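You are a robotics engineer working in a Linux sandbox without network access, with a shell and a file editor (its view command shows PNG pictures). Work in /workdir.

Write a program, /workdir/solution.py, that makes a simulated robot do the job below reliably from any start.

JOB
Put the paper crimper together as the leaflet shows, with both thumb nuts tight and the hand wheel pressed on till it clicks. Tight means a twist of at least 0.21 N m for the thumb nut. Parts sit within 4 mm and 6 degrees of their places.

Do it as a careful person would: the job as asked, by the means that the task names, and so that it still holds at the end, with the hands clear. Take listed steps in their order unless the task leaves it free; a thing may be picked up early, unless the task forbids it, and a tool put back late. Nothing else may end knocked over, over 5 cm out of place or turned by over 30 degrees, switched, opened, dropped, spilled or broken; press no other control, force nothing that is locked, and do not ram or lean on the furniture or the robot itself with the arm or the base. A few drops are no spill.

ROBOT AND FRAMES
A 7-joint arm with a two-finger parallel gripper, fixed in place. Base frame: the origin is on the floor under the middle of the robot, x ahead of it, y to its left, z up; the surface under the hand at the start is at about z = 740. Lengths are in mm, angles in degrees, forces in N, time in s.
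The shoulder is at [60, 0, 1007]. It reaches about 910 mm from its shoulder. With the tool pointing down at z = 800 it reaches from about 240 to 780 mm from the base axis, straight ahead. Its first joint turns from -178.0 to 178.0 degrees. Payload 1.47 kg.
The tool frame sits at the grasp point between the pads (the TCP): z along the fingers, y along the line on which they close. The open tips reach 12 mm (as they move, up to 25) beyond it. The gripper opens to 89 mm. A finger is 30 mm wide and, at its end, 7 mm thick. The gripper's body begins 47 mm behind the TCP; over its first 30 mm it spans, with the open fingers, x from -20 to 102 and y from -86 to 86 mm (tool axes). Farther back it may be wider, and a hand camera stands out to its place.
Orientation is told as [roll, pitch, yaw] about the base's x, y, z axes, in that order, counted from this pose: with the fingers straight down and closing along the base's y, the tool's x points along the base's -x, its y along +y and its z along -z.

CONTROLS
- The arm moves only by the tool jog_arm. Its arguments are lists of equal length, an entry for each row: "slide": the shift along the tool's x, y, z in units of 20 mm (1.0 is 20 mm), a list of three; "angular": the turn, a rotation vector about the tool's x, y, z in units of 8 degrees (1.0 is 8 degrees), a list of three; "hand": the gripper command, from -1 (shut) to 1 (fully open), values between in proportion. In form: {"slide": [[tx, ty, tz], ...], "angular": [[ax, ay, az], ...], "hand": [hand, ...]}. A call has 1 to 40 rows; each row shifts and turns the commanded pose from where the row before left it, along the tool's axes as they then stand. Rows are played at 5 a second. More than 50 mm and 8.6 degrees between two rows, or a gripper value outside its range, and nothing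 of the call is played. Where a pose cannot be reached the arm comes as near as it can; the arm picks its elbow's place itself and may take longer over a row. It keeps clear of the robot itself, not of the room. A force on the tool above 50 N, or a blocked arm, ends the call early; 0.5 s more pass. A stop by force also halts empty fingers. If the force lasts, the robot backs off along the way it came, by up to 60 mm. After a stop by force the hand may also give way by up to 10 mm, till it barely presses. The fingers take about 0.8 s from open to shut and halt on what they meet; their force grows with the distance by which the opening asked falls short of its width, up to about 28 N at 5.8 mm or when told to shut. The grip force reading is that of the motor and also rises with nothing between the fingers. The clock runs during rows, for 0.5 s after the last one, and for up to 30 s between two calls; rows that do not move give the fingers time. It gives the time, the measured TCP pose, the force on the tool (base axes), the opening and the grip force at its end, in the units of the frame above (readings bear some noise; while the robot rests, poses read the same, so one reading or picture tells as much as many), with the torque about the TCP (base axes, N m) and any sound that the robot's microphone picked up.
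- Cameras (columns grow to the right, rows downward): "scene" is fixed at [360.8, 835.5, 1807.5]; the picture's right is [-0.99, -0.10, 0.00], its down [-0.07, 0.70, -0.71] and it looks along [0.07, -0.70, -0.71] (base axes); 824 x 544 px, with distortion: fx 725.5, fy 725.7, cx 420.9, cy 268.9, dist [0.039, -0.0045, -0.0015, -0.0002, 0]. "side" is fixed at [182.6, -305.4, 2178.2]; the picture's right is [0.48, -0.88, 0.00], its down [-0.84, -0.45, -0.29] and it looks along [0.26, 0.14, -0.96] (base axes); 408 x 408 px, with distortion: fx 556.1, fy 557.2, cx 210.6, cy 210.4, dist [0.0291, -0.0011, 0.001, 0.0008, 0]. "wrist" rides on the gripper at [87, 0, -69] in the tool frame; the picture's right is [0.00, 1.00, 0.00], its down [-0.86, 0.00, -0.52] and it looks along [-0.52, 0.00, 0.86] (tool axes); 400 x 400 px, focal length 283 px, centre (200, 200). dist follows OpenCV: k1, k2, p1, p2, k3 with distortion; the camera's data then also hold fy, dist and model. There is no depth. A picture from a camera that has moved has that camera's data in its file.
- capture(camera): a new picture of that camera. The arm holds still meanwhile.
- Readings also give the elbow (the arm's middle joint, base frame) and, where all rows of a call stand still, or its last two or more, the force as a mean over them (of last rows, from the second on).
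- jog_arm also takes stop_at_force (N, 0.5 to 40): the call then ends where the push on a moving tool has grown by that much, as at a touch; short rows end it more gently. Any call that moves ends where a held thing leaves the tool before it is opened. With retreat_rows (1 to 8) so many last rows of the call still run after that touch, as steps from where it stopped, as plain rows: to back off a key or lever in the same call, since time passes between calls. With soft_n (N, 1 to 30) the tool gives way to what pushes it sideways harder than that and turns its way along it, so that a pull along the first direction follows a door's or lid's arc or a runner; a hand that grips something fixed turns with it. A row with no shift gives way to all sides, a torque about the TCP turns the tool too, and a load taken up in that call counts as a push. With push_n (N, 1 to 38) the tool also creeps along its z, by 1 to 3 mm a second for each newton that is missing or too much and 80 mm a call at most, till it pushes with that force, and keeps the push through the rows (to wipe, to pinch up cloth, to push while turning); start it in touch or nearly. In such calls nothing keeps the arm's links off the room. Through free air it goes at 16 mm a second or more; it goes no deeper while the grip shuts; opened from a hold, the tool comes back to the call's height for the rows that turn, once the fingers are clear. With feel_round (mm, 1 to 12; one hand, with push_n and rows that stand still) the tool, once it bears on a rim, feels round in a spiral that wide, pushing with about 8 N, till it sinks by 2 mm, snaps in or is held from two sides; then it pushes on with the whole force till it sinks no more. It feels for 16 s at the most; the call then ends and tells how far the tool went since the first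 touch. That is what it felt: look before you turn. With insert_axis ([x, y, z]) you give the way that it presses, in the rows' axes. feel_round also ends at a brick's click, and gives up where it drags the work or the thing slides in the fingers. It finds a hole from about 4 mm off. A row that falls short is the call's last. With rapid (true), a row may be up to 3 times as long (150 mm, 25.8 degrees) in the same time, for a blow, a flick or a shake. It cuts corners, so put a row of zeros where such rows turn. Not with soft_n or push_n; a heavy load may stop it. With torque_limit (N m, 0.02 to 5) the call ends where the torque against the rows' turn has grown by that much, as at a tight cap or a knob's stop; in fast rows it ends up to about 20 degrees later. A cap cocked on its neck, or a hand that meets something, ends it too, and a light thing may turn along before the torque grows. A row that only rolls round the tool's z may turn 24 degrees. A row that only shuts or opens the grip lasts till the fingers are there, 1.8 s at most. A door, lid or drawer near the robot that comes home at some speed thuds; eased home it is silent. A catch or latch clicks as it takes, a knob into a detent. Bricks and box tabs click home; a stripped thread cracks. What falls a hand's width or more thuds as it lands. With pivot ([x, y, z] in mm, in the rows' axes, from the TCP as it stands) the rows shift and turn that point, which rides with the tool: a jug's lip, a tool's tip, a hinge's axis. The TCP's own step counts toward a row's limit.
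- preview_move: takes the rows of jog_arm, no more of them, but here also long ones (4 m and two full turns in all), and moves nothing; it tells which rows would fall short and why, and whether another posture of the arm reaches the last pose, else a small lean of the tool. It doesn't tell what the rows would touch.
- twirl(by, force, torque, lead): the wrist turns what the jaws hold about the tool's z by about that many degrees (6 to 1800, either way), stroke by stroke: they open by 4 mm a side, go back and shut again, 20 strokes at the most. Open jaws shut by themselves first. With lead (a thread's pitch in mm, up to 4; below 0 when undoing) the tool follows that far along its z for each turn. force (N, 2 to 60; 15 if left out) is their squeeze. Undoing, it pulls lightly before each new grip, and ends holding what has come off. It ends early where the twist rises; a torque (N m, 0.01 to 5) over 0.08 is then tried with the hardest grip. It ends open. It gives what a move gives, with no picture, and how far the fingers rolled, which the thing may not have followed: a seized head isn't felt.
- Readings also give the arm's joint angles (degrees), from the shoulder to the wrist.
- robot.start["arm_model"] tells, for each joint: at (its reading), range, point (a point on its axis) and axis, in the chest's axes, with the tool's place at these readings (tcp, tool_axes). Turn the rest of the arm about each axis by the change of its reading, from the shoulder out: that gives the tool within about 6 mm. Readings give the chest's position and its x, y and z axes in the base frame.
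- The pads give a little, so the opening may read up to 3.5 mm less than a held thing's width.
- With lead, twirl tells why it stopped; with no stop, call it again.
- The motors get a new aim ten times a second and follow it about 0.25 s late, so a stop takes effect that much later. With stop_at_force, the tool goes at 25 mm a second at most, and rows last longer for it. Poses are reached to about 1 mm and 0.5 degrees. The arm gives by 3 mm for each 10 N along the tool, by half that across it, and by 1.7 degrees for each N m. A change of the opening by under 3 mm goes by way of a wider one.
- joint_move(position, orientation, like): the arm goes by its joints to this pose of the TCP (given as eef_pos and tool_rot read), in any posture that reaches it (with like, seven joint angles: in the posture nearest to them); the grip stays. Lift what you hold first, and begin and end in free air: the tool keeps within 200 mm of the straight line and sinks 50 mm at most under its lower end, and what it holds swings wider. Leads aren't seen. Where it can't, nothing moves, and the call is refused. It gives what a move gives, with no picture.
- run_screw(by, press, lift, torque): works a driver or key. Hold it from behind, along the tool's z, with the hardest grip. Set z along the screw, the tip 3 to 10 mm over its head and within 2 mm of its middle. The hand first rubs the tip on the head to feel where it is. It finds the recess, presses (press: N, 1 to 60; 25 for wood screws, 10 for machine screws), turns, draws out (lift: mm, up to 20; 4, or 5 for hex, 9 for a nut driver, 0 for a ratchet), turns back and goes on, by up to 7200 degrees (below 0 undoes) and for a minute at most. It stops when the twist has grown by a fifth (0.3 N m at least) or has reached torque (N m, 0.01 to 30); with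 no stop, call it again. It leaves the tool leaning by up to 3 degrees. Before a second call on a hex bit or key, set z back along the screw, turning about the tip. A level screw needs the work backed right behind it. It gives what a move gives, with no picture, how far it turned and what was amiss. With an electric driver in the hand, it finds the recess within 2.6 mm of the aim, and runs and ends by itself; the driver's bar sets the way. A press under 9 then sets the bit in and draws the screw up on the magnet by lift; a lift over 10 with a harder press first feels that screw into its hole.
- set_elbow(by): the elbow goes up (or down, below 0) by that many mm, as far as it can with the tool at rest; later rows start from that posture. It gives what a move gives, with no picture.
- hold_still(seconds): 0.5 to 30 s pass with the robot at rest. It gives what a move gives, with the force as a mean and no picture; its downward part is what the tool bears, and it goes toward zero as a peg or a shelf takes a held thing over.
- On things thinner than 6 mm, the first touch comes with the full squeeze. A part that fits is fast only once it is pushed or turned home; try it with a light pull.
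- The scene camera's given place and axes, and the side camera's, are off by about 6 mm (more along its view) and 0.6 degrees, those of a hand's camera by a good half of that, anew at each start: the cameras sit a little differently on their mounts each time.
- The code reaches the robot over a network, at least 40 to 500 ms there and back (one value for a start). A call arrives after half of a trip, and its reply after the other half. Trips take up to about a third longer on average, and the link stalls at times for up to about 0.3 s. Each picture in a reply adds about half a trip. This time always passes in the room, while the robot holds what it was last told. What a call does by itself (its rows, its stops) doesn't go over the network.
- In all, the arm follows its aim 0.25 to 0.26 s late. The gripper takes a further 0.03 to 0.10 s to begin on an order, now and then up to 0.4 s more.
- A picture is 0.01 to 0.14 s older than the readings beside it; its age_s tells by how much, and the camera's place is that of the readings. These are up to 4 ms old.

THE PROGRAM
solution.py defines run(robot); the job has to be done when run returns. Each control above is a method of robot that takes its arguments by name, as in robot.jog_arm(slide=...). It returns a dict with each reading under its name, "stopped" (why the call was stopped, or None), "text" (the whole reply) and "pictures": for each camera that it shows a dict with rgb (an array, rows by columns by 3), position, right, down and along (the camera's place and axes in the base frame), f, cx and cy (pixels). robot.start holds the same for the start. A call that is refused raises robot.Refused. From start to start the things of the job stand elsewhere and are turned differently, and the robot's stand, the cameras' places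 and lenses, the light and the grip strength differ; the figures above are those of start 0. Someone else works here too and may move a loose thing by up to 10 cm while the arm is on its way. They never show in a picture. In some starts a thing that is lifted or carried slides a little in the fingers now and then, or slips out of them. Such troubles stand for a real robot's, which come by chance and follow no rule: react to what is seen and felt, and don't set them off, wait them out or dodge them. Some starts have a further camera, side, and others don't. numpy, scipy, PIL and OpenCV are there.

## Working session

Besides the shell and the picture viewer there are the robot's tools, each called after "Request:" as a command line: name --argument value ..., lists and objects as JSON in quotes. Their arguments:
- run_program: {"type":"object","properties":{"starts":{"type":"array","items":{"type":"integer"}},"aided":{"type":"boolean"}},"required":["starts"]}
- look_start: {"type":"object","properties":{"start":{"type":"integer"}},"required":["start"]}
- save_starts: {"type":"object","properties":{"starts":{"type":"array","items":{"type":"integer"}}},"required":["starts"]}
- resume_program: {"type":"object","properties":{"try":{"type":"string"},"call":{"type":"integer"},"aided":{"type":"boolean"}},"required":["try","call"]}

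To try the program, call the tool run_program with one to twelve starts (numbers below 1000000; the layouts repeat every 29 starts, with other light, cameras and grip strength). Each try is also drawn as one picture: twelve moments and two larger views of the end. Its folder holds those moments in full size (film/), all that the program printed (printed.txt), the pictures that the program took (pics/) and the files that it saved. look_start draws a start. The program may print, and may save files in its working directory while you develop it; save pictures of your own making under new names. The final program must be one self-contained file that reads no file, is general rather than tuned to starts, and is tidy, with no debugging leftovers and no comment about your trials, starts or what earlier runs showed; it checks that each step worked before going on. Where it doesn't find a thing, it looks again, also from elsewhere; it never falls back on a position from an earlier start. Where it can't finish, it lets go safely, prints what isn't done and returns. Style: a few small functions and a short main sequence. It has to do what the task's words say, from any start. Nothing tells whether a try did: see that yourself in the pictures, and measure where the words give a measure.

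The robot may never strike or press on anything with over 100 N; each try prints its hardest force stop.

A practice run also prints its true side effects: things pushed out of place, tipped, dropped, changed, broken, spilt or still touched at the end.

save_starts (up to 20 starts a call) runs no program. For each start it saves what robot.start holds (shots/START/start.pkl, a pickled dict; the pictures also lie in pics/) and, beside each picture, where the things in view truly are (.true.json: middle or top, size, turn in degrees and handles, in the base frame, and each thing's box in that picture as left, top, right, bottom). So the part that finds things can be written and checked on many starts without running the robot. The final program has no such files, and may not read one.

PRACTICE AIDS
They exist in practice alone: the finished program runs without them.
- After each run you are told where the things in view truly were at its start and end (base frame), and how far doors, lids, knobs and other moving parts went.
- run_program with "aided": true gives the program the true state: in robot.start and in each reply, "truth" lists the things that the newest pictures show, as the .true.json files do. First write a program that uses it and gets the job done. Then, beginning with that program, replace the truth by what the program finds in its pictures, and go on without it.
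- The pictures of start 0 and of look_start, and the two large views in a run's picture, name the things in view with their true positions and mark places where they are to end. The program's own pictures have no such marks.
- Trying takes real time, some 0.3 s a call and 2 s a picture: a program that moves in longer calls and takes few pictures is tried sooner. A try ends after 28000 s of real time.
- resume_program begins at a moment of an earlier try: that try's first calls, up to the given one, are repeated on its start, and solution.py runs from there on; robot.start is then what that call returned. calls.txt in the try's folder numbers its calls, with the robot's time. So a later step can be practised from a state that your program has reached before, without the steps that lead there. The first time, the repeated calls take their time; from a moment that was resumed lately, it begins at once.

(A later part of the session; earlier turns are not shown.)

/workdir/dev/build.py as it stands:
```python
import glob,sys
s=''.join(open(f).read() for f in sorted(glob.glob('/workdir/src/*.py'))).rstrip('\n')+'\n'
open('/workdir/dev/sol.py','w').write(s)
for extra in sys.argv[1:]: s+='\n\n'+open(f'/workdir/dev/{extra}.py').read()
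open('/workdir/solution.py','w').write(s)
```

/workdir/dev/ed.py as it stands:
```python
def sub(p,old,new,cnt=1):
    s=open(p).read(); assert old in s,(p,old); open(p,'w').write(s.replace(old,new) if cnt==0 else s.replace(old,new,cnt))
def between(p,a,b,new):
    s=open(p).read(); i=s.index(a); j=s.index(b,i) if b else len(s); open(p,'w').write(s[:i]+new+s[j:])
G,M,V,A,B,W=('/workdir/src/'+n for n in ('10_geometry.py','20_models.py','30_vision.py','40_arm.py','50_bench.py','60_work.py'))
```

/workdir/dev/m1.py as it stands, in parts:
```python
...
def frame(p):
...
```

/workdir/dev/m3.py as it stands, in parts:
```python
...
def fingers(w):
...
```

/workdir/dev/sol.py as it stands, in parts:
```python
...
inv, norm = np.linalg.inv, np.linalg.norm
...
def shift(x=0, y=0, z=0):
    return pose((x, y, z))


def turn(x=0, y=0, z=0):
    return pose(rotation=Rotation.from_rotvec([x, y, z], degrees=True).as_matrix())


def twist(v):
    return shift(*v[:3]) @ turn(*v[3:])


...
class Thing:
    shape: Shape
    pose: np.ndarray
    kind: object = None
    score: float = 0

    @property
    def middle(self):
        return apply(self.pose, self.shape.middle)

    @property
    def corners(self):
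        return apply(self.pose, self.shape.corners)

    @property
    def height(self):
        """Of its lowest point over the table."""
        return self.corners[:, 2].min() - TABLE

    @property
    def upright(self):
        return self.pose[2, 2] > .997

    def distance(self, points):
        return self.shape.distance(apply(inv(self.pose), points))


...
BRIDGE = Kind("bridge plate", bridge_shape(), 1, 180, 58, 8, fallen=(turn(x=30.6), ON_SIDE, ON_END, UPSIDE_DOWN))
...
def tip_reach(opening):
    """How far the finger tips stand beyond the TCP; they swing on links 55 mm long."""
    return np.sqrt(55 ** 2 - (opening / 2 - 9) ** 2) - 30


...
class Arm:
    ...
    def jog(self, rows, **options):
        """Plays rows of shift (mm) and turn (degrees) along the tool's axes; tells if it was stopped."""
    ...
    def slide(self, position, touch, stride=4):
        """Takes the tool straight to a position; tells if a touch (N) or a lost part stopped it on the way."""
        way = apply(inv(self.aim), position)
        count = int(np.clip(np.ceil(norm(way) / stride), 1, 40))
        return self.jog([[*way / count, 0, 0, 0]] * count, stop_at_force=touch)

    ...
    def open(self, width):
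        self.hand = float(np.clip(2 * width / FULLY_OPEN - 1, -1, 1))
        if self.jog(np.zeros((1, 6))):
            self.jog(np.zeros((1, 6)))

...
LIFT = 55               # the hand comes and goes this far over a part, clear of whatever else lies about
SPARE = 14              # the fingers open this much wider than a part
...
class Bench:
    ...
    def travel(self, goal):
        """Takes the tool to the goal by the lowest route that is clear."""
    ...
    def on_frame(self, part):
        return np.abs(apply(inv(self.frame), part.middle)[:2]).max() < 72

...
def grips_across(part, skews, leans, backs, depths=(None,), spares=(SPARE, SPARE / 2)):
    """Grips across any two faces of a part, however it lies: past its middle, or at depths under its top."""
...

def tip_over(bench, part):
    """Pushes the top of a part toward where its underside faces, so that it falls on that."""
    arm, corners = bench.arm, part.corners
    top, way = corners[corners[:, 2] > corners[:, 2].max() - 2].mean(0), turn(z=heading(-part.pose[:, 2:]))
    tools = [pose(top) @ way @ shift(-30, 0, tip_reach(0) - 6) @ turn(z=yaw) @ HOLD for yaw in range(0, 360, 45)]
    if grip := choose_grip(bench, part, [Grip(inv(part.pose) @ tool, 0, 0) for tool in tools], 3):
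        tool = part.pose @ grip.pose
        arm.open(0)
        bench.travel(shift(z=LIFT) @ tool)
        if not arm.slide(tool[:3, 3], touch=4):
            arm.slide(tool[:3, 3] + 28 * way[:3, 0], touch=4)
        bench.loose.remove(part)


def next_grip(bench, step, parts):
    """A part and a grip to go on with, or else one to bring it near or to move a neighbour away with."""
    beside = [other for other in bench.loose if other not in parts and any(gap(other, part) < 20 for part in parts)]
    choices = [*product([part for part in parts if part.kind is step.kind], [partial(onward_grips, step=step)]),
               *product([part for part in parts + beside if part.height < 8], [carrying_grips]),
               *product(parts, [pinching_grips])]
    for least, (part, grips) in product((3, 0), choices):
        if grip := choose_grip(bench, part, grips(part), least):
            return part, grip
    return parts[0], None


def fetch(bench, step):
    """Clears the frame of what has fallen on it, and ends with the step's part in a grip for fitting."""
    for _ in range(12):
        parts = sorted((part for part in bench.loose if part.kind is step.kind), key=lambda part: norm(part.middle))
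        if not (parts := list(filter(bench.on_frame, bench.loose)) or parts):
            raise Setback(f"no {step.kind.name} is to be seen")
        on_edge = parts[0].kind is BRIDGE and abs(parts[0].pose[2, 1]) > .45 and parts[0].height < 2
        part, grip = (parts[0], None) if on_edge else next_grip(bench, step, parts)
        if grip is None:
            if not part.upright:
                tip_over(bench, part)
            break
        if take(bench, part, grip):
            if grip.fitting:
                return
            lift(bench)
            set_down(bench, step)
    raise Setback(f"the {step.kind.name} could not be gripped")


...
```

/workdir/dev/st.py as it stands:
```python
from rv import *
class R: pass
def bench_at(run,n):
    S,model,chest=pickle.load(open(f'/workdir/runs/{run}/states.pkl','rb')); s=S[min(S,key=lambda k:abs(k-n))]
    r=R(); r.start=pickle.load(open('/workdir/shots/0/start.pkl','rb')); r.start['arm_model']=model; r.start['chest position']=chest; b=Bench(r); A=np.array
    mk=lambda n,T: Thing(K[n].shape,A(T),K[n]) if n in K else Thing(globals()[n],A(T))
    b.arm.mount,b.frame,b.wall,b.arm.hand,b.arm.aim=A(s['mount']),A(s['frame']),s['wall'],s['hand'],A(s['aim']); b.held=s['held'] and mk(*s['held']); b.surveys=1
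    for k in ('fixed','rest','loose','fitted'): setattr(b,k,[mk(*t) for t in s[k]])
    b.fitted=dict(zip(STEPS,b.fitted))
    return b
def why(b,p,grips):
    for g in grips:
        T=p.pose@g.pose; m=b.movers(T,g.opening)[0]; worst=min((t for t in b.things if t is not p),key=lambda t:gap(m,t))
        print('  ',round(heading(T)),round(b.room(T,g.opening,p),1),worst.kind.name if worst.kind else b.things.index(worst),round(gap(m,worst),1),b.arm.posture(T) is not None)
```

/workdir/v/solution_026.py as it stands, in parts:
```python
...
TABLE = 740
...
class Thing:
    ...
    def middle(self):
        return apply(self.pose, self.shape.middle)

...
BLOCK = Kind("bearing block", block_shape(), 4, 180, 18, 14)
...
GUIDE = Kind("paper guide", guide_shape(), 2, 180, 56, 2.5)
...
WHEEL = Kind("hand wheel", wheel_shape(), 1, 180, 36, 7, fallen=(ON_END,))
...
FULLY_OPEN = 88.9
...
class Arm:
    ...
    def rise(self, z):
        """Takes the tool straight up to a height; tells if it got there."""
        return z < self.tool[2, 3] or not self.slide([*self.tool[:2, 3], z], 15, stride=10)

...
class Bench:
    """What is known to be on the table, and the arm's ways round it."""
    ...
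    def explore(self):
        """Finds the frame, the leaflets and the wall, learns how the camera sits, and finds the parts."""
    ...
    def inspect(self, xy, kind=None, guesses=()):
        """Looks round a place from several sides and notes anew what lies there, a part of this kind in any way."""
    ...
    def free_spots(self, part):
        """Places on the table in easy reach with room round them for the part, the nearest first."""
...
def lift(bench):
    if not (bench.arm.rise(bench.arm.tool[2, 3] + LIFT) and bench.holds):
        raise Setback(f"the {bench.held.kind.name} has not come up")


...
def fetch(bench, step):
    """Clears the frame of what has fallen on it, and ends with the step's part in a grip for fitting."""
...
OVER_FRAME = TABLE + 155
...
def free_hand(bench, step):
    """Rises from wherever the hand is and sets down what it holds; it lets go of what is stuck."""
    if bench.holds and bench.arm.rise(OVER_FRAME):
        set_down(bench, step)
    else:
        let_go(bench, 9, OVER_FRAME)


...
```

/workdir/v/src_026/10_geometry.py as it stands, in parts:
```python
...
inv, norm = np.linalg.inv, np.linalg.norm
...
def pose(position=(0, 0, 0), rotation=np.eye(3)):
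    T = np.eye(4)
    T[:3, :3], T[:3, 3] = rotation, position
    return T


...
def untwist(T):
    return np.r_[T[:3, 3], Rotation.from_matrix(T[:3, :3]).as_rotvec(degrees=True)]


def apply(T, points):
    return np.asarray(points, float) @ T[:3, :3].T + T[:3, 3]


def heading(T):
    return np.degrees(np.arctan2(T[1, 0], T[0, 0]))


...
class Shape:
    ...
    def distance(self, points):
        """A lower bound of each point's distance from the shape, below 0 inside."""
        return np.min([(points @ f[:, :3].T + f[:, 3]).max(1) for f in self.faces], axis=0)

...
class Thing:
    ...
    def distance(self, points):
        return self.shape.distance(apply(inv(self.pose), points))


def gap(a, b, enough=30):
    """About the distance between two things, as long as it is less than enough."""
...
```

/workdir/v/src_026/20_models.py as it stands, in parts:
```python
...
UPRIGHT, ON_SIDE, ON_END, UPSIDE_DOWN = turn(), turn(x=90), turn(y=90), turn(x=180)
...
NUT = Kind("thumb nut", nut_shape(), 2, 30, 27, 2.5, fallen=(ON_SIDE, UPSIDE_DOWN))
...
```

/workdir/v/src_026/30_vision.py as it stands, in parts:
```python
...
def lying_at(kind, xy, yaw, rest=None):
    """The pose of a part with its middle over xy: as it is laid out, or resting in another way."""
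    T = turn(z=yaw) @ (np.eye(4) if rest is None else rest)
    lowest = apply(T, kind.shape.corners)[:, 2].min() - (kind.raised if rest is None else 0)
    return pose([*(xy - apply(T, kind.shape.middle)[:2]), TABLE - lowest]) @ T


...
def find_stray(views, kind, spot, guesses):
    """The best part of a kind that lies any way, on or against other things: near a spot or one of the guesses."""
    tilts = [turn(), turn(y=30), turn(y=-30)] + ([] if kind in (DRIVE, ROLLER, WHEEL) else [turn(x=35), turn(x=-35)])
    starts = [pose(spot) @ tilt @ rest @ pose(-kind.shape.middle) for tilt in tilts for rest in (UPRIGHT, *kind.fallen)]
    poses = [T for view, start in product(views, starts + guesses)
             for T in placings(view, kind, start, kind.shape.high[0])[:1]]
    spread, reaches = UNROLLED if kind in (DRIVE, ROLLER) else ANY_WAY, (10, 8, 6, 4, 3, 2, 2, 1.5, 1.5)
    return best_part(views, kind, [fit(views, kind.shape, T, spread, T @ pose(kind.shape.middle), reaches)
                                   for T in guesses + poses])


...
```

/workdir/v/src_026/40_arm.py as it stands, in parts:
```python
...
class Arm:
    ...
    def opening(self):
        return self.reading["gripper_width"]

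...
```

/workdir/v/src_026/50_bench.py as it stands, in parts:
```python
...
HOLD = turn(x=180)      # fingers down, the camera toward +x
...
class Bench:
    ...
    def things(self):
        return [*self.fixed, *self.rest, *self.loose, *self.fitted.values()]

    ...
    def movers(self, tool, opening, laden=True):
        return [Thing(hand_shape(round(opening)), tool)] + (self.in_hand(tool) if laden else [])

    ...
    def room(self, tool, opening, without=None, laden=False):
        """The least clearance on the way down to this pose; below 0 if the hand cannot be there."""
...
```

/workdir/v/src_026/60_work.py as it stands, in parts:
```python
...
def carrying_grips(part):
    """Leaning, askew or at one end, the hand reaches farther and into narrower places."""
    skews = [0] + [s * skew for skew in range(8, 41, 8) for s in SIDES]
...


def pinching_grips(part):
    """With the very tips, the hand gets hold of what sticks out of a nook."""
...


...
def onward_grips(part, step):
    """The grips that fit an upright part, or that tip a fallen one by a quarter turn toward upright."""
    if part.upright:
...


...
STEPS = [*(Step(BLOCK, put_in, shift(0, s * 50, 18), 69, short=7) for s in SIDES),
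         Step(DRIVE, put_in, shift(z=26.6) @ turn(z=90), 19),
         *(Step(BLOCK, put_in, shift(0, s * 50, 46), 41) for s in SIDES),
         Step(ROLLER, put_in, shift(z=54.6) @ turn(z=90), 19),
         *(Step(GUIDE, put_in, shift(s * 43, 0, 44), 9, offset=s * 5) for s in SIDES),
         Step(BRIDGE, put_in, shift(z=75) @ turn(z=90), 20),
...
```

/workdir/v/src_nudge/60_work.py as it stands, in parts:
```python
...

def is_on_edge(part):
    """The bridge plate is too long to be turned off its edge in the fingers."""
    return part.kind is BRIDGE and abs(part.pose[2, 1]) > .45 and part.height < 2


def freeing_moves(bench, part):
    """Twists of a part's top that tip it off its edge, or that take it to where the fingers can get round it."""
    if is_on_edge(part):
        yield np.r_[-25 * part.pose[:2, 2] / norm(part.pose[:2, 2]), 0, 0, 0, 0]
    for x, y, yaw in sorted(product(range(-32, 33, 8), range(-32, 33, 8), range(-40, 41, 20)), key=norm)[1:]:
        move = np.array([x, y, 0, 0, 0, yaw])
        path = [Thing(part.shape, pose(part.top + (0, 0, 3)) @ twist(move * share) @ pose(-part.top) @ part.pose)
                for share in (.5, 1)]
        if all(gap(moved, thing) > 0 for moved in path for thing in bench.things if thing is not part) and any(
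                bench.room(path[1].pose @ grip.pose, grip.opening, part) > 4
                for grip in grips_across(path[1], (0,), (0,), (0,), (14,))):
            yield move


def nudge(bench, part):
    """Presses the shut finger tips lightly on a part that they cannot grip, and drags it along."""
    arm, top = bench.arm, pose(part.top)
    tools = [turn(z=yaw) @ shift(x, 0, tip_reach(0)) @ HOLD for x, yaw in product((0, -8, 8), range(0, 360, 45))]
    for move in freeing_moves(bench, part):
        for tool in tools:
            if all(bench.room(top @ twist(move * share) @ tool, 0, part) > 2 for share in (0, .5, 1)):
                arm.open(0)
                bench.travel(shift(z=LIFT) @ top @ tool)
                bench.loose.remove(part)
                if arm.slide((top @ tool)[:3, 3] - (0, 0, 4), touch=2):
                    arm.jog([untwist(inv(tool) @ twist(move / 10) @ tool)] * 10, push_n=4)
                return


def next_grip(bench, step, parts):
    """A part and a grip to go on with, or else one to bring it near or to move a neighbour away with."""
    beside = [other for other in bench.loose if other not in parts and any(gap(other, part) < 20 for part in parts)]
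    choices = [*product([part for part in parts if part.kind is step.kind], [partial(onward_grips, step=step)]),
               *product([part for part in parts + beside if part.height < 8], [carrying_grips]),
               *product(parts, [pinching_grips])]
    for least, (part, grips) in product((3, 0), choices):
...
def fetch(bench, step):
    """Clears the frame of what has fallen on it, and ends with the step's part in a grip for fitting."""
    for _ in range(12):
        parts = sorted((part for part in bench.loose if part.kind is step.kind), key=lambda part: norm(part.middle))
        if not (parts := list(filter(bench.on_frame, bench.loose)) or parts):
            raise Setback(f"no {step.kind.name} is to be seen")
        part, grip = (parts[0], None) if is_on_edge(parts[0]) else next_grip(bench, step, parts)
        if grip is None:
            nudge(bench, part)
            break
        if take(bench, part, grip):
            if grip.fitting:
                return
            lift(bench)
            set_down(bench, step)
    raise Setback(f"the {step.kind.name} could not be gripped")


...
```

```bash
cd /workdir && python dev/build.py harness && cd dev && cat > t31.py <<'E'
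from st import *
import time
b=bench_at('025_start309',9999)
print(b.frame[:3,3],[ (t.pose[:3,3].round(),round(heading(t.pose))) for t in b.fixed],len(b.fitted),len(b.loose))
b.fitted={s:Thing(s.kind.shape,b.frame@s.seat,s.kind) for s in STEPS[:10]}; b.loose=[]
p=Thing(NUT.shape,lying_at(NUT,np.array([707,18.]),81,UPSIDE_DOWN),NUT); b.loose.append(p)
t=time.time()
for name,g in (('onward',onward_grips(p,STEPS[10])),('carry',carrying_grips(p)),('pinch',pinching_grips(p))):
    r=[(b.room(p.pose@x.pose,x.opening,p),x) for x in g]
    best=sorted(r,key=lambda a:-a[0])[:4]
    print(name,len(g),round(time.time()-t),[(round(a,1),untwist(inv(b.frame)@p.pose@x.pose@HOLD).round(),x.opening.round()) for a,x in best])
g=[x for x in carrying_grips(p) if (p.pose@x.pose)[2,2]<-.99 and x.opening<38]
g=[x for x in g if abs((p.pose@x.pose)[1,1])>.9]
for x in g[:30]:
    T=p.pose@x.pose; m=b.movers(T,x.opening)[0]
    print(untwist(inv(b.frame)@T@HOLD).round(),round(m.height,1),[(t.kind.name[:6] if t.kind else b.things.index(t),round(gap(m,t),1)) for t in b.things if t is not p and gap(m,t)<4])
E
python t31.py
```

```text
[617.58  40.2  740.  ] [(array([618.,  40., 740.]), 0), (array([   0., -401.,  740.]), 0), (array([748., 114., 740.]), -1), (array([762., 590., 740.]), 0)] 12 0
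onward 16 1 [(-1, array([ 91., -12.,  29., -50., -42., -90.]), 41.0), (-1, array([ 91., -12.,  29., -50., -42., -90.]), 34.0), (-1, array([ 91.,  -9.,  29., -50., -42., -90.]), 41.0), (-1, array([ 91.,  -9.,  29., -50., -42., -90.]), 34.0)]
carry 1416 11 [(-1, array([ 89., -24.,  28.,  -0.,  -0., -99.]), 41.0), (-1, array([ 89., -24.,  28.,  -0.,  -0., -99.]), 34.0), (-1, array([ 90., -19.,  28.,  -0.,  -0., -99.]), 41.0), (-1, array([ 90., -19.,  28.,  -0.,  -0., -99.]), 34.0)]
pinch 5616 19 [(-1, array([ 89., -28.,  31.,  17.,  15., -98.]), 41.0), (-1, array([ 89., -28.,  31.,  17.,  15., -98.]), 34.0), (-1, array([ 89., -28.,  31.,  17.,  15., -98.]), 31.0), (-1, array([ 90., -21.,  31.,  17.,  15., -98.]), 41.0)]
[  88.  -23.   28.    0.   -0. -159.] 3.4 [(0, -12.1), ('bearin', 0.8), ('top ro', -4.7), ('paper ', -5.0), ('bridge', -12.2)]
[  92.  -21.   28.    0.   -0. -159.] 3.4 [(0, -12.1), ('bearin', 0.8), ('top ro', -4.7), ('paper ', -4.8), ('bridge', -12.2)]
[  96.  -20.   28.    0.   -0. -159.] 3.4 [(0, -15.8), ('bearin', 0.8), ('top ro', -4.7), ('paper ', -3.9), ('bridge', -12.2)]
[  82.  -25.   28.    0.   -0. -159.] 3.4 [(0, -9.7), ('bearin', 0.8), ('top ro', -4.7), ('paper ', -7.2), ('bridge', -13.9)]
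[  87.  -23.   28.    0.   -0. -167.] 3.4 [(0, -11.0), ('bearin', 0.8), ('top ro', -7.6), ('paper ', -5.7), ('bridge', -12.2)]
[  92.  -22.   28.    0.   -0. -167.] 3.4 [(0, -12.1), ('bearin', 0.8), ('top ro', -7.6), ('paper ', -1.4), ('bridge', -12.2)]
[  96.  -21.   28.    0.   -0. -167.] 3.4 [(0, -12.1), ('bearin', 0.8), ('top ro', -7.6), ('paper ', 2.6), ('bridge', -12.2)]
[  82.  -24.   28.    0.   -0. -167.] 3.4 [(0, -9.7), ('bearin', 0.8), ('top ro', -7.6), ('paper ', -6.7), ('bridge', -12.2)]
[ 87. -22.  28.  -0.   0. 171.] 3.4 [(0, -0.8), ('top ro', -7.6), ('bridge', -2.5)]
[ 92. -23.  28.  -0.   0. 171.] 3.4 [(0, 3.8), ('top ro', -7.6), ('bridge', -2.5)]
[ 96. -23.  28.  -0.   0. 171.] 3.4 [('top ro', -7.6), ('bridge', -2.5)]
[ 82. -21.  28.  -0.   0. 171.] 3.4 [(0, -3.7), ('top ro', -7.6), ('paper ', 2.9), ('bridge', -2.5)]
[ 87. -22.  28.  -0.   0. 179.] 3.4 [(0, 2.3), ('bearin', 2.0), ('top ro', -7.6), ('bridge', -2.5)]
[ 92. -22.  28.  -0.   0. 179.] 3.4 [('bearin', 2.0), ('top ro', -7.6), ('bridge', -2.5)]
[ 96. -22.  28.  -0.   0. 179.] 3.4 [('bearin', 2.0), ('top ro', -7.6), ('bridge', -2.5)]
[ 81. -22.  28.  -0.   0. 179.] 3.4 [(0, -3.7), ('bearin', 2.0), ('top ro', -7.6), ('paper ', -0.2), ('bridge', -2.5)]
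[ 88. -22.  28.  -0.   0. 163.] 3.4 [(0, -3.6), ('top ro', -7.6), ('bridge', -2.5)]
[ 92. -23.  28.  -0.   0. 163.] 3.4 [(0, 1.0), ('top ro', -7.6), ('bridge', -2.5)]
[ 96. -24.  28.  -0.   0. 163.] 3.4 [('top ro', -7.6), ('bridge', -5.4)]
[ 82. -20.  28.  -0.   0. 163.] 3.4 [(0, -3.7), ('top ro', -7.6), ('paper ', 3.8), ('bridge', -2.5)]
[ 91. -22.  28.  -0.  -0.  21.] 3.4 [(0, -1.0), (2, -22.2), ('paper ', -4.8)]
[ 87. -23.  28.  -0.  -0.  21.] 3.4 [(0, -3.7), (2, -18.1), ('paper ', -5.2)]
[ 83. -25.  28.  -0.  -0.  21.] 3.4 [(0, -3.7), (2, -14.8), ('paper ', -7.2)]
[ 97. -19.  28.  -0.  -0.  21.] 3.4 [(2, -27.0), ('paper ', -3.2)]
[ 91. -22.  28.  -0.  -0.  13.] 3.4 [(0, 1.7), (2, -24.0), ('paper ', -2.4)]
[ 86. -23.  28.  -0.  -0.  13.] 3.4 [(0, -3.2), (2, -19.7), ('paper ', -6.2)]
[ 83. -24.  28.  -0.  -0.  13.] 3.4 [(0, -3.7), (2, -16.3), ('paper ', -6.2)]
[ 97. -20.  28.  -0.  -0.  13.] 3.4 [(2, -29.1), ('paper ', 3.5)]
[ 91. -23.  28.  -0.  -0.  -9.] 3.4 [(0, 3.1), (2, -24.2)]
[ 86. -22.  28.  -0.  -0.  -9.] 3.4 [(0, -1.8), (2, -19.8)]
```

```bash
cd /workdir && python - <<'E'
import sys; sys.path.insert(0,'dev')
from ed import *
sub(G,'''    @property
    def height(self):
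''','''    @property
    def top(self):
        corners = self.corners
        return corners[corners[:, 2] > corners[:, 2].max() - 2].mean(0)

    @property
    def height(self):
''')
between(W,'def tip_over(','def next_grip(','''def is_on_edge(part):
    """The bridge plate is too long to be turned off its edge in the fingers."""
    return part.kind is BRIDGE and abs(part.pose[2, 1]) > .45 and part.height < 2


def freeing_moves(bench, part):
    """Twists of a part's top that tip it off its edge, or that take it to where the fingers can get round it."""
    if is_on_edge(part):
        yield np.r_[-25 * part.pose[:2, 2] / norm(part.pose[:2, 2]), 0, 0, 0, 0]
    others, blocked = [thing for thing in bench.things if thing is not part], set()
    for length, yaw, bearing in product(range(8, 130, 8), (0, -20, 20, -40, 40), range(0, 360, 20)):
        if (yaw, bearing) not in blocked:
            move = np.r_[length * turn(z=bearing)[:3, 0], 0, 0, yaw]
            moved = Thing(part.shape, pose(part.top + (0, 0, 3)) @ twist(move) @ pose(-part.top) @ part.pose)
            if any(gap(moved, thing, 2) < 0 for thing in others):
                blocked.add((yaw, bearing))
            elif any(bench.room(shift(z=-3) @ moved.pose @ grip.pose, grip.opening, part) > 3
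                     for grip in grips_across(moved, (0,), (0, 25), (0,), (9,), (SPARE / 2,))):
                yield move


def nudge(bench, part):
    """Presses the shut finger tips lightly on a part that they cannot grip, and drags it along."""
    arm, top = bench.arm, pose(part.top)
    tools = [turn(z=yaw) @ shift(x, y, tip_reach(0)) @ HOLD
             for x, y, yaw in product((0, -8, 8), (0, -5, 5), range(0, 360, 30))]
    tools = [tool for tool in tools if bench.room(top @ tool, 0, part) > 2]
    for move in freeing_moves(bench, part) if tools else ():
        for tool in tools:
            if all(bench.room(top @ twist(move * share) @ tool, 0, part) > 2 for share in (1, .75, .5, .25)):
                arm.open(0)
                bench.travel(shift(z=LIFT) @ top @ tool)
                bench.loose.remove(part)
                if arm.slide((top @ tool)[:3, 3] - (0, 0, 4), touch=2):
                    path = [twist(move * share) @ tool for share in np.linspace(0, 1, 21)]
                    arm.jog([untwist(inv(a) @ b) for a, b in pairwise(path)], push_n=4)
                return


''')
sub(W,'''        on_edge = parts[0].kind is BRIDGE and abs(parts[0].pose[2, 1]) > .45 and parts[0].height < 2
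        part, grip = (parts[0], None) if on_edge else next_grip(bench, step, parts)
''','''        part, grip = (parts[0], None) if is_on_edge(parts[0]) else next_grip(bench, step, parts)
''')
sub(W,'''            if not part.upright:
                tip_over(bench, part)
''','''            nudge(bench, part)
''')
E
python dev/build.py harness && cd dev && cat > t32.py <<'E'
from st import *
import sol, time
class Stop(Exception): pass
def plan(b,p):
    top=pose(p.top); t=time.time()
    tools = [turn(z=yaw) @ shift(x, y, tip_reach(0)) @ HOLD for x, y, yaw in product((0, -8, 8), (0, -5, 5), range(0, 360, 30))]
    tools = [tool for tool in tools if b.room(top @ tool, 0, p) > 2]; n=0
    for move in freeing_moves(b,p) if tools else ():
        n+=1
        for tool in tools:
            if all(b.room(top @ twist(move * share) @ tool, 0, p) > 2 for share in (1, .75, .5, .25)):
                return f'OK tools {len(tools)} move#{n} {move.round()} tool {untwist(tool@HOLD).round()} {time.time()-t:.0f}s'
    return f'NONE tools {len(tools)} moves {n} {time.time()-t:.0f}s'
if __name__=='__main__':
    b=bench_at('025_start309',9999)
    b.fitted={s:Thing(s.kind.shape,b.frame@s.seat,s.kind) for s in STEPS[:10]}; b.loose=[]
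    p=Thing(NUT.shape,lying_at(NUT,np.array([707,18.]),81,UPSIDE_DOWN),NUT); b.loose.append(p)
    print(plan(b,p))
    for run,n in (('025_start304',99),('025_start308',45),('017_start170',330)):
        b=bench_at(run,n); P=[t for t in b.loose if b.on_frame(t)]
        if not P: print(run,'none'); continue
        p=P[0]; print(run,untwist(inv(b.frame)@p.pose),len(b.fitted),plan(b,p))
E
python t32.py
```

```text
OK tools 15 move#1 [  8. -47.   0.   0.   0.  20.] tool [ 4. -3. 24. -0. -0. 60.] 10s
025_start304 [ -8.53 -10.23   9.64   0.54  -0.69  -0.16] 0 OK tools 27 move#1 [8. 0. 0. 0. 0. 0.] tool [ 0.  0. 24. -0. -0. 90.] 2s
025_start308 [ 7.44 21.39 19.5  70.72 64.04 64.6 ] 0 OK tools 6 move#1 [-23.  -8.   0.   0.   0.   0.] tool [ 0.  0. 24. -0. -0. 90.] 2s
017_start170 [-27.42 -26.44  49.25 -80.    34.02  32.07] 4 NONE tools 108 moves 0 2s
```

```bash
cd /workdir/dev && cat > t33.py <<'E'
from t32 import *
import sys
rng=np.random.default_rng(int(sys.argv[1])); run=sys.argv[2]; T0=time.time()
b=bench_at(run,9999); b.rest=[]
print('frame',b.frame[:2,3].round(),'leaflet',apply(inv(b.frame),b.fixed[2].pose[:3,3]).round(),flush=True)
while time.time()-T0<540:
    k=rng.choice([0,1,3,4,6,7,9,10,11]); step=STEPS[k]; kind=step.kind
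    b.fitted={s:Thing(s.kind.shape,b.frame@s.seat,s.kind) for s in STEPS[:k]}
    for _ in range(200):
        b.loose=[]
        rests=(None,*kind.fallen); rest=rests[rng.integers(len(rests))]
        xy=apply(b.frame,[*rng.uniform((-110,-115),(140,115)),0])[:2]
        T=lying_at(kind,xy,rng.uniform(0,360),rest)
        if np.abs(apply(inv(b.frame),[*xy,0])[:2]).max()<68: T=shift(z=10.3)@T
        p=Thing(kind.shape,T,kind)
        if all(gap(p,t)>0 for t in b.things): break
    b.loose=[p]; t=time.time()
    _,g=next_grip(b,step,[p])
    print(k,kind.name,apply(inv(b.frame),p.middle).round(),p.pose[2,:3].round(),round(heading(p.pose)),'GRIP' if g else 'NOGRIP '+plan(b,p),f'{time.time()-t:.0f}s',flush=True)
E
python t33.py 1 025_start309 > ../v/c1.txt 2>&1 & python t33.py 2 024_start290 > ../v/c2.txt 2>&1; wait; cd ..; for f in v/c1.txt v/c2.txt; do head -1 $f; grep -c ' GRIP' $f; grep NOGRIP $f; done
```

```text
frame [618.  40.] leaflet [131.  74.  -0.]
50
11 hand wheel [111.  37.  12.] [-1.  0.  0.] 88 NOGRIP OK tools 48 move#1 [-12.  10.   0.   0.   0.   0.] tool [ 0.  0. 24. -0. -0. 60.] 5s 73s
10 thumb nut [-40.  49.  24.] [0. 1. 0.] 78 NOGRIP NONE tools 0 moves 0 1s 56s
3 bearing block [-32. -32.  24.] [ 0.  0. -1.] -161 NOGRIP NONE tools 0 moves 0 1s 33s
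frame [618. -60.] leaflet [161. -39.   0.]
38
10 thumb nut [-41.  36.  24.] [0. 1. 0.] -158 NOGRIP NONE tools 0 moves 0 1s 63s
10 thumb nut [ -3. -13.  18.] [0. 0. 1.] -105 NOGRIP NONE tools 0 moves 0 1s 222s
9 thumb nut [51. 42. 18.] [ 0.  0. -1.] -91 NOGRIP OK tools 4 move#3 [24.  0.  0.  0.  0. 40.] tool [ 0.  5. 24. -0.  0.  0.] 11s 126s
```

```bash
cd /workdir && cat > dev/e_nudge.py <<'E'
def experiment(robot):
    global freeing_moves
    real = freeing_moves
    b = Bench(robot); b.explore(); rng = np.random.default_rng(); b.surveys = 1
    def attempt(part, moves):
        global freeing_moves
        freeing_moves = moves; before = part.pose.copy(); m0 = part.middle
        nudge(b, part); near = b.arm.tool[:2, 3]; free_hand(b, STEPS[0]); b.inspect(near, part.kind)
        now = min((p for p in b.loose if p.kind is part.kind), key=lambda p: norm(p.middle[:2] - near), default=None)
        log('RESULT', part.kind.name, 'up', before[2, :3].round(2), '->', now and (now.pose[2, :3].round(2), (now.middle - m0).round(1), round(heading(now.pose @ inv(before)))), 'hand', (near - m0[:2]).round(1))
    def forced(bench, part):
        for bearing in rng.permutation(18) * 20:
            move = np.r_[40 * turn(z=bearing)[:3, 0], 0, 0, 20]
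            moved = Thing(part.shape, pose(part.top) @ twist(move) @ pose(-part.top) @ part.pose)
            if all(gap(moved, t) > 5 for t in bench.things if t is not part): log('MOVE', move); yield move
    for kind in (NUT, BLOCK, WHEEL, GUIDE):
        try: attempt(min((p for p in b.loose if p.kind is kind), key=lambda p: norm(p.middle[:2] - (500, 0))), forced)
        except Setback: free_hand(b, STEPS[0])
    for step in (STEPS[8], STEPS[9], STEPS[0]):
        try:
            fetch(b, step); lift(b); xy = b.free_spots(b.held)[0]
            G = shift(*xy, TABLE + 110) @ turn(z=np.degrees(np.arctan2(xy[1], xy[0] - 60))) @ turn(y=-65) @ HOLD @ turn(z=90 * (step.kind is BRIDGE))
            b.travel(G); b.arm.slide(G[:3, 3] - (0, 0, 40), touch=3); b.arm.open(FULLY_OPEN); b.held = None; b.arm.rise(OVER_FRAME); b.inspect(xy, step.kind)
            part = min((p for p in b.loose if p.kind is step.kind), key=lambda p: norm(p.middle[:2] - xy))
            attempt(part, real if is_on_edge(part) else forced)
        except Setback: free_hand(b, STEPS[0])
E
python dev/build.py e_nudge harness
```

```text
(no output)
```

Request:
run_program --starts '[0,2,5,7]' --aided true

```text
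start 0: the program ran to its end; ended at 287 s after 130 calls; force stops 0; side effects: none; picture: runs/027_start0/film.png
truly, at the start (base frame, mm): bearing block middle [684.0, 116.0, 754.0], turned 135.0 degrees; bearing block middle [655.0, -195.0, 754.0], turned 73.0 degrees; bearing block middle [768.0, 174.0, 754.0], turned 125.0 degrees; bearing block middle [458.0, 101.0, 754.0], turned 76.0 degrees; drive roller middle [544.0, 105.0, 761.0], turned 173.0 degrees; top roller middle [609.0, 108.0, 761.0], turned 173.0 degrees; paper guide middle [354.0, -126.0, 748.0], turned -98.0 degrees; paper guide middle [420.0, -8.0, 748.0], turned -5.0 degrees; bridge plate middle [417.0, -362.0, 750.0], turned -2.0 degrees; thumb nut middle [684.0, -300.0, 747.0], turned -6.0 degrees; thumb nut middle [730.0, -190.0, 747.0], turned 57.0 degrees; hand wheel middle [699.0, -356.0, 758.0], turned 81.0 degrees; black straw middle [473.0, 313.0, 745.0], turned -91.0 degrees; roller rest middle [576.0, 112.0, 751.0], turned -97.0 degrees; black straw middle [520.0, 321.0, 745.0], turned -88.0 degrees; blue straw middle [567.0, 315.0, 745.0], turned -91.0 degrees
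truly, at the end (base frame, mm): bearing block middle [684.0, 116.0, 754.0], turned 135.0 degrees; bearing block middle [655.0, -195.0, 754.0], turned 73.0 degrees; bearing block middle [768.0, 174.0, 754.0], turned 125.0 degrees; bearing block middle [430.0, 140.0, 754.0], turned 110.0 degrees; drive roller middle [544.0, 105.0, 761.0], turned 173.0 degrees; top roller middle [609.0, 108.0, 761.0], turned 173.0 degrees; paper guide middle [354.0, -126.0, 748.0], turned -98.0 degrees; paper guide middle [420.0, -8.0, 748.0], turned -5.0 degrees; bridge plate middle [430.0, -361.0, 750.0], turned 0.0 degrees; thumb nut middle [631.0, -336.0, 747.0], turned -27.0 degrees; thumb nut middle [660.0, -161.0, 747.0], turned 55.0 degrees; hand wheel middle [699.0, -356.0, 758.0], turned 81.0 degrees; roller rest middle [576.0, 112.0, 751.0], turned -97.0 degrees; black straw middle [473.0, 313.0, 745.0], turned -91.0 degrees; black straw middle [520.0, 321.0, 745.0], turned -88.0 degrees; blue straw middle [567.0, 315.0, 745.0], turned -91.0 degrees

start 2: the program ran to its end; ended at 294 s after 137 calls; force stops 0; side effects: none; picture: runs/027_start2/film.png
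truly, at the start (base frame, mm): bearing block middle [682.0, 144.0, 754.0], turned -101.0 degrees; bearing block middle [564.0, -215.0, 754.0], turned 117.0 degrees; bearing block middle [625.0, 197.0, 754.0], turned -84.0 degrees; bearing block middle [712.0, 73.0, 754.0], turned -177.0 degrees; drive roller middle [504.0, 141.0, 761.0], turned 176.0 degrees; top roller middle [568.0, 147.0, 761.0], turned 176.0 degrees; paper guide middle [689.0, -429.0, 748.0], turned 82.0 degrees; paper guide middle [475.0, -299.0, 748.0], turned -48.0 degrees; bridge plate middle [419.0, -88.0, 750.0], turned -90.0 degrees; thumb nut middle [725.0, -30.0, 747.0], turned -18.0 degrees; thumb nut middle [698.0, -256.0, 747.0], turned -101.0 degrees; hand wheel middle [679.0, -196.0, 758.0], turned 58.0 degrees
truly, at the end (base frame, mm): bearing block middle [682.0, 144.0, 754.0], turned -101.0 degrees; bearing block middle [555.0, -212.0, 754.0], turned 110.0 degrees; bearing block middle [625.0, 197.0, 754.0], turned -84.0 degrees; bearing block middle [721.0, 103.0, 754.0], turned -160.0 degrees; drive roller middle [504.0, 141.0, 761.0], turned 176.0 degrees; top roller middle [568.0, 147.0, 761.0], turned 176.0 degrees; paper guide middle [689.0, -429.0, 748.0], turned 82.0 degrees; paper guide middle [475.0, -299.0, 748.0], turned -48.0 degrees; bridge plate middle [430.0, -87.0, 750.0], turned -80.0 degrees; thumb nut middle [720.0, -129.0, 747.0], turned 2.0 degrees; thumb nut middle [698.0, -256.0, 747.0], turned -101.0 degrees; hand wheel middle [716.0, -183.0, 758.0], turned 78.0 degrees; leaflet middle [882.0, -60.0, 873.0], turned -90.0 degrees; roller rest middle [536.0, 149.0, 751.0], turned -94.0 degrees

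start 5: the program ran to its end; ended at 308 s after 133 calls; force stops 0; side effects: none; picture: runs/027_start5/film.png
truly, at the start (base frame, mm): bearing block middle [368.0, -69.0, 754.0], turned 18.0 degrees; bearing block middle [718.0, -188.0, 754.0], turned -96.0 degrees; bearing block middle [464.0, -74.0, 754.0], turned 46.0 degrees; bearing block middle [692.0, 28.0, 754.0], turned 41.0 degrees; drive roller middle [539.0, 96.0, 761.0], turned 178.0 degrees; top roller middle [603.0, 103.0, 761.0], turned 178.0 degrees; paper guide middle [574.0, -391.0, 748.0], turned 88.0 degrees; paper guide middle [785.0, -327.0, 748.0], turned 85.0 degrees; bridge plate middle [463.0, -301.0, 750.0], turned -67.0 degrees; thumb nut middle [737.0, -117.0, 747.0], turned 39.0 degrees; thumb nut middle [659.0, -230.0, 747.0], turned 67.0 degrees; hand wheel middle [746.0, -244.0, 758.0], turned 52.0 degrees; black straw middle [473.0, 263.0, 745.0], turned -91.0 degrees; black straw middle [520.0, 271.0, 745.0], turned -88.0 degrees; roller rest middle [570.0, 104.0, 751.0], turned -92.0 degrees; blue straw middle [567.0, 265.0, 745.0], turned -91.0 degrees
truly, at the end (base frame, mm): bearing block middle [406.0, -61.0, 754.0], turned 30.0 degrees; bearing block middle [718.0, -188.0, 754.0], turned -96.0 degrees; bearing block middle [472.0, -110.0, 754.0], turned 66.0 degrees; bearing block middle [692.0, 28.0, 754.0], turned 41.0 degrees; drive roller middle [539.0, 96.0, 761.0], turned 178.0 degrees; top roller middle [603.0, 103.0, 761.0], turned 178.0 degrees; paper guide middle [574.0, -391.0, 748.0], turned 88.0 degrees; paper guide middle [785.0, -327.0, 748.0], turned 85.0 degrees; bridge plate middle [455.0, -311.0, 750.0], turned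 -80.0 degrees; thumb nut middle [746.0, -79.0, 747.0], turned 59.0 degrees; thumb nut middle [656.0, -235.0, 747.0], turned 65.0 degrees; hand wheel middle [746.0, -244.0, 758.0], turned 52.0 degrees; roller rest middle [570.0, 104.0, 751.0], turned -92.0 degrees; black straw middle [473.0, 263.0, 745.0], turned -91.0 degrees; black straw middle [520.0, 271.0, 745.0], turned -88.0 degrees; blue straw middle [567.0, 265.0, 745.0], turned -91.0 degrees

start 7: the program ran to its end; ended at 186 s after 88 calls; force stops 0; side effects: none; picture: runs/027_start7/film.png
truly, at the start (base frame, mm): bearing block middle [724.0, -22.0, 754.0], turned 57.0 degrees; bearing block middle [465.0, -93.0, 754.0], turned 94.0 degrees; bearing block middle [646.0, -33.0, 754.0], turned 81.0 degrees; bearing block middle [733.0, 79.0, 754.0], turned -84.0 degrees; drive roller middle [492.0, 37.0, 761.0], turned -174.0 degrees; top roller middle [554.0, 54.0, 761.0], turned -174.0 degrees; paper guide middle [613.0, -320.0, 748.0], turned 39.0 degrees; paper guide middle [437.0, -349.0, 748.0], turned -30.0 degrees; bridge plate middle [409.0, -239.0, 750.0], turned -144.0 degrees; thumb nut middle [721.0, -212.0, 747.0], turned 121.0 degrees; thumb nut middle [621.0, -519.0, 747.0], turned 3.0 degrees; hand wheel middle [610.0, -443.0, 758.0], turned 89.0 degrees; roller rest middle [522.0, 50.0, 751.0], turned -84.0 degrees; black straw middle [473.0, 213.0, 745.0], turned -91.0 degrees; black straw middle [520.0, 221.0, 745.0], turned -88.0 degrees; blue straw middle [567.0, 215.0, 745.0], turned -91.0 degrees
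truly, at the end (base frame, mm): bearing block middle [724.0, -22.0, 754.0], turned 57.0 degrees; bearing block middle [452.0, -145.0, 754.0], turned 76.0 degrees; bearing block middle [646.0, -33.0, 754.0], turned 81.0 degrees; bearing block middle [733.0, 79.0, 754.0], turned -84.0 degrees; drive roller middle [492.0, 37.0, 761.0], turned -174.0 degrees; top roller middle [554.0, 54.0, 761.0], turned -174.0 degrees; paper guide middle [613.0, -320.0, 748.0], turned 39.0 degrees; paper guide middle [437.0, -349.0, 748.0], turned -30.0 degrees; bridge plate middle [409.0, -239.0, 750.0], turned -144.0 degrees; thumb nut middle [715.0, -250.0, 747.0], turned 141.0 degrees; thumb nut middle [621.0, -519.0, 747.0], turned 3.0 degrees; hand wheel middle [580.0, -418.0, 758.0], turned 109.0 degrees; leaflet middle [882.0, -160.0, 873.0], turned -90.0 degrees; roller rest middle [522.0, 50.0, 751.0], turned -84.0 degrees
ERR TypeError('can only concatenate list (not "tuple") to list')
```

```bash
cd /workdir && for n in 0 2 5 7; do echo == $n; grep -E "RESULT|SETBACK|push_n|^MOVE|TIPOVER" runs/027_start$n/log.txt | awk '/^MOVE/{m=$0;next}{if(m)print m; m=""; print}' | cut -c1-200| sed 's/ \+/ /g'; done; grep -B14 TypeError runs/027_start7/log.txt | tail -24 | cut -c1-200
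```

```text
== 0
MOVE [-20. -34.64 0. 0. 0. 20. ]
 @21 nudge TIPOVER thumb nut True [ 112. -130. -0. -0. 0. 15.]
 @26 !!!!! SETBACK the arm has no clear way
 @26 !!!!! SETBACK the arm has no clear way
 @26 !!!!! SETBACK the arm has no clear way
 @32 !!!!! SETBACK the arm has no clear way
RESULT thumb nut up [-0. -0. 1.] -> (array([0., 0., 1.]), array([ -45.8, -110.7, 0. ]), -6) hand [0.4 0.2]
MOVE [-20. 34.64 0. 0. 0. 20. ]
#38 t92 jog_a 20x[-13.9 -37.3 0. ] w0 {'push_n': 4} -> [438.5, 136.0, 792.4] [0.2, 0.0, -160.0] F[0.2, -1.6, 4.3] w0.0 
 @38 nudge TIPOVER bearing block True [-160. 162. 0. 0. 0. 166.]
RESULT bearing block up [0. 0. 1.] -> (array([-0., 0., 1.]), array([-16.5, 32.7, 0. ]), 19) hand [-18.8 34.3]
 @53 nudge TIPOVER hand wheel False [ 81. -297. -0. 0. 0. 79.]
RESULT hand wheel up [-0. -0. 1.] -> (array([-0., -0., 1.]), array([0., 0., 0.]), 0) hand [-216.5 526.4]
MOVE [ 37.59 -13.68 0. 0. 0. 20. ]
 @68 nudge TIPOVER paper guide True [-198. 52. 0. 0. 0. 85.]
RESULT paper guide up [0. 0. 1.] -> (array([-0., -0., 1.]), array([-0.5, -0.4, -0. ]), 0) hand [-0. 0.4]
 @92 !!!!! SETBACK the arm has no clear way
 @107 !!!!! SETBACK the arm has no clear way
 @124 !!!!! SETBACK the arm has no clear way
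== 2
MOVE [ 6.95 -39.39 0. 0. 0. 20. ]
#22 t49 jog_a 20x[-19.6 34.6 0. ] w0 {'push_n': 4} -> [732.6, -68.1, 779.5] [0.0, 0.0, -130.1] F[-2.1, 1.5, 4.6] w0.1 
 @22 nudge TIPOVER thumb nut True [107. 30. -0. -0. 0. 27.]
 @34 !!!!! SETBACK the arm has no clear way
RESULT thumb nut up [0. 0. 1.] -> (array([-0., -0., 1.]), array([ 7.2, -37.9, -0. ]), -10) hand [ 8. -38.1]
MOVE [20. 34.64 0. 0. 0. 20. ]
#42 t99 jog_a 20x[ 25.3 -30.7 -0. ] w0 {'push_n': 4} -> [730.8, 106.5, 790.4] [0.1, -0.1, -159.9] F[-0.7, -1.3, 3.9] w0.0 
 @42 nudge TIPOVER bearing block True [ 94. 133. -0. 0. 0. 93.]
 @54 !!!!! SETBACK the arm has no clear way
RESULT bearing block up [-0. -0. 1.] -> (array([-0., -0., 1.]), array([ 9.8, 30.2, -0. ]), 17) hand [19.2 33.4]
MOVE [37.59 13.68 0. 0. 0. 20. ]
#61 t142 jog_a 20x[39.1 -7.3 -0. ] w0 {'push_n': 4} -> [716.7, -182.6, 800.4] [0.1, 0.0, -160.1] F[-0.8, -0.9, 3.8] w0.3 
 @61 nudge TIPOVER hand wheel True [ 61. -137. -0. -0. 0. 54.]
 @73 !!!!! SETBACK the arm has no clear way
RESULT hand wheel up [-0. -0. 1.] -> (array([-0., -0., 1.]), array([37.1, 13.1, -0. ]), 24) hand [37.7 14. ]
MOVE [-30.64 -25.71 0. 0. 0. 20. ]
 @79 nudge TIPOVER paper guide True [-144. -238. 0. -0. 0. 41.]
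RESULT paper guide up [-0. -0. 1.] -> (array([ 0., -0., 1.]), array([-0.4, -0.1, -0. ]), 0) hand [-0.1 -0. ]
 @104 !!!!! SETBACK the arm has no clear way
 @120 !!!!! SETBACK the fingers missed the thumb nut
 @131 !!!!! SETBACK the arm has no clear way
== 5
MOVE [ 6.95 39.39 0. 0. 0. 20. ]
#22 t55 jog_a 20x[39.1 -7.3 -0. ] w0 {'push_n': 4} -> [745.5, -78.5, 779.3] [0.3, 0.0, -100.1] F[-0.4, -1.0, 5.3] w0.0 
 @22 nudge TIPOVER thumb nut True [119. -7. -0. -0. 0. 24.]
 @30 !!!!! SETBACK the arm has no clear way
 @30 !!!!! SETBACK the arm has no clear way
RESULT thumb nut up [0. 0. 1.] -> (array([0., 0., 1.]), array([ 9.1, 37.2, 0. ]), -10) hand [ 8.3 38. ]
MOVE [ 6.95 -39.39 0. 0. 0. 20. ]
#41 t107 jog_a 20x[ 0.3 39.8 0. ] w0 {'push_n': 4} -> [472.1, -112.5, 792.2] [0.0, -0.1, -160.0] F[-1.1, 1.7, 4.5] w0.1 
 @41 nudge TIPOVER bearing block True [-154. 36. 0. 0. 0. 136.]
RESULT bearing block up [0. 0. 1.] -> (array([0., 0., 1.]), array([ 8. , -36.5, 0. ]), 20) hand [ 7.9 -38.8]
 @56 nudge TIPOVER hand wheel False [ 127. -134. -0. -0. 0. 50.]
RESULT hand wheel up [-0. 0. 1.] -> (array([-0., 0., 1.]), array([0., 0., 0.]), 0) hand [-229.1 164.8]
MOVE [-6.95 39.39 0. 0. 0. 20. ]
 @71 nudge TIPOVER paper guide True [ -44. -281. 0. 0. 0. 178.]
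 @80 !!!!! SETBACK the arm has no clear way
RESULT paper guide up [-0. 0. 1.] -> (array([0., 0., 1.]), array([ 0.2, -0.1, 0. ]), -180) hand [ 0.2 -0.9]
 @96 !!!!! SETBACK the arm has no clear way
 @111 !!!!! SETBACK the arm has no clear way
 @127 !!!!! SETBACK the arm has no clear way
== 7
MOVE [ -6.95 -39.39 0. 0. 0. 20. ]
#22 t52 jog_a 20x[-13.3 37.5 0. ] w0 {'push_n': 4} -> [715.1, -250.3, 779.4] [0.2, 0.2, -160.3] F[0.0, 0.8, 4.2] w0.1 
 @22 nudge TIPOVER thumb nut True [103. -52. 0. -0. 0. 17.]
 @27 !!!!! SETBACK the arm has no clear way
 @27 !!!!! SETBACK the arm has no clear way
 @27 !!!!! SETBACK the arm has no clear way
 @33 !!!!! SETBACK the arm has no clear way
RESULT thumb nut up [ 0. -0. 1.] -> (array([-0., 0., 1.]), array([ -6.6, -37.7, -0. ]), -14) hand [ -6.3 -38.3]
MOVE [37.59 13.68 0. 0. 0. 20. ]
 @37 nudge TIPOVER bearing block True [-153. 67. 0. -0. 0. 5.]
RESULT bearing block up [-0. 0. 1.] -> (array([ 0., -0., 1.]), array([-12.6, -52.6, -0. ]), -19) hand [-0.3 -1.2]
MOVE [-30.64 25.71 0. 0. 0. 20. ]
#56 t129 jog_a 20x[-25.8 -30.3 -0. ] w0 {'push_n': 4} -> [580.2, -417.3, 800.2] [0.2, 0.0, -160.0] F[2.0, -0.4, 4.3] w0.0 
 @56 nudge TIPOVER hand wheel True [ -8. -283. -0. -0. 0. 89.]
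 @65 !!!!! SETBACK the arm has no clear way
RESULT hand wheel up [-0. 0. 1.] -> (array([-0., -0., 1.]), array([-29.4, 24.9, 0. ]), 20) hand [-29.8 25.7]
MOVE [-20. -34.64 0. 0. 0. 20. ]
 @75 nudge TIPOVER paper guide True [ -5. -159. 0. 0. 0. 129.]
 @80 !!!!! SETBACK the arm has no clear way
Traceback (most recent call last):
  File "solution.py", line 1527, in g
    try: r = f(*a, **k)
             ~^^^^^^^^^
  File "solution.py", line 604, in find_stray
    poses = [T for view, start in product(views, starts + guesses)
                                                 ~~~~~~~^~~~~~~~~
TypeError: can only concatenate list (not "tuple") to list
--
    try: attempt(min((p for p in b.loose if p.kind is kind), key=lambda p: norm(p.middle[:2] - (500, 0))), forced)
         ~~~~~~~^^^^^^^^^^^^^^^^^^^^^^^^^^^^^^^^^^^^^^^^^^^^^^^^^^^^^^^^^^^^^^^^^^^^^^^^^^^^^^^^^^^^^^^^^^^^^^^^^^
  File "solution.py", line 1455, in attempt
    nudge(b, part); near = b.arm.tool[:2, 3]; free_hand(b, STEPS[0]); b.inspect(near, part.kind)
                                                                      ~~~~~~~~~^^^^^^^^^^^^^^^^^
  File "solution.py", line 976, in inspect
    self.note(find_stray(views, kind, odd_spot(views, kind.shape, xy, self.things), guesses))
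              ~~~~~~~~~~^^^^^^^^^^^^^^^^^^^^^^^^^^^^^^^^^^^^^^^^^^^^^^^^^^^^^^^^^^^^^^^^^^^^
  File "solution.py", line 1527, in g
    try: r = f(*a, **k)
             ~^^^^^^^^^
  File "solution.py", line 604, in find_stray
    poses = [T for view, start in product(views, starts + guesses)
                                                 ~~~~~~~^~~~~~~~~
TypeError: can only concatenate list (not "tuple") to list
```

```bash
cd /workdir && python - <<'E'
import sys; sys.path.insert(0,'dev')
from ed import *
sub(V,"product(views, starts + guesses)","product(views, [*starts, *guesses])")
sub(V,"for T in guesses + poses])","for T in [*guesses, *poses]])")
sub(W,"if arm.slide((top @ tool)[:3, 3] - (0, 0, 4), touch=2):","if arm.slide((top @ tool)[:3, 3] - (0, 0, 11), touch=2):")
p='dev/e_nudge.py'
sub(p,"for kind in (NUT, BLOCK, WHEEL, GUIDE):","for kind in (GUIDE,):")
sub(p,"for step in (STEPS[8], STEPS[9], STEPS[0]):","for step in (STEPS[8], STEPS[8], STEPS[9], STEPS[0]):")
sub(p,"xy = b.free_spots(b.held)[0]","xy = max(b.free_spots(b.held)[:60], key=lambda p: min(t.distance(np.array([[*p, TABLE + 8]]))[0] for t in b.things))")
sub(p,"TABLE + 110)","TABLE + 150)")
sub(p,"(0, 0, 40), touch=3)","(0, 0, 110), touch=3)")
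E
python dev/build.py e_nudge harness
```

```text
(no output)
```

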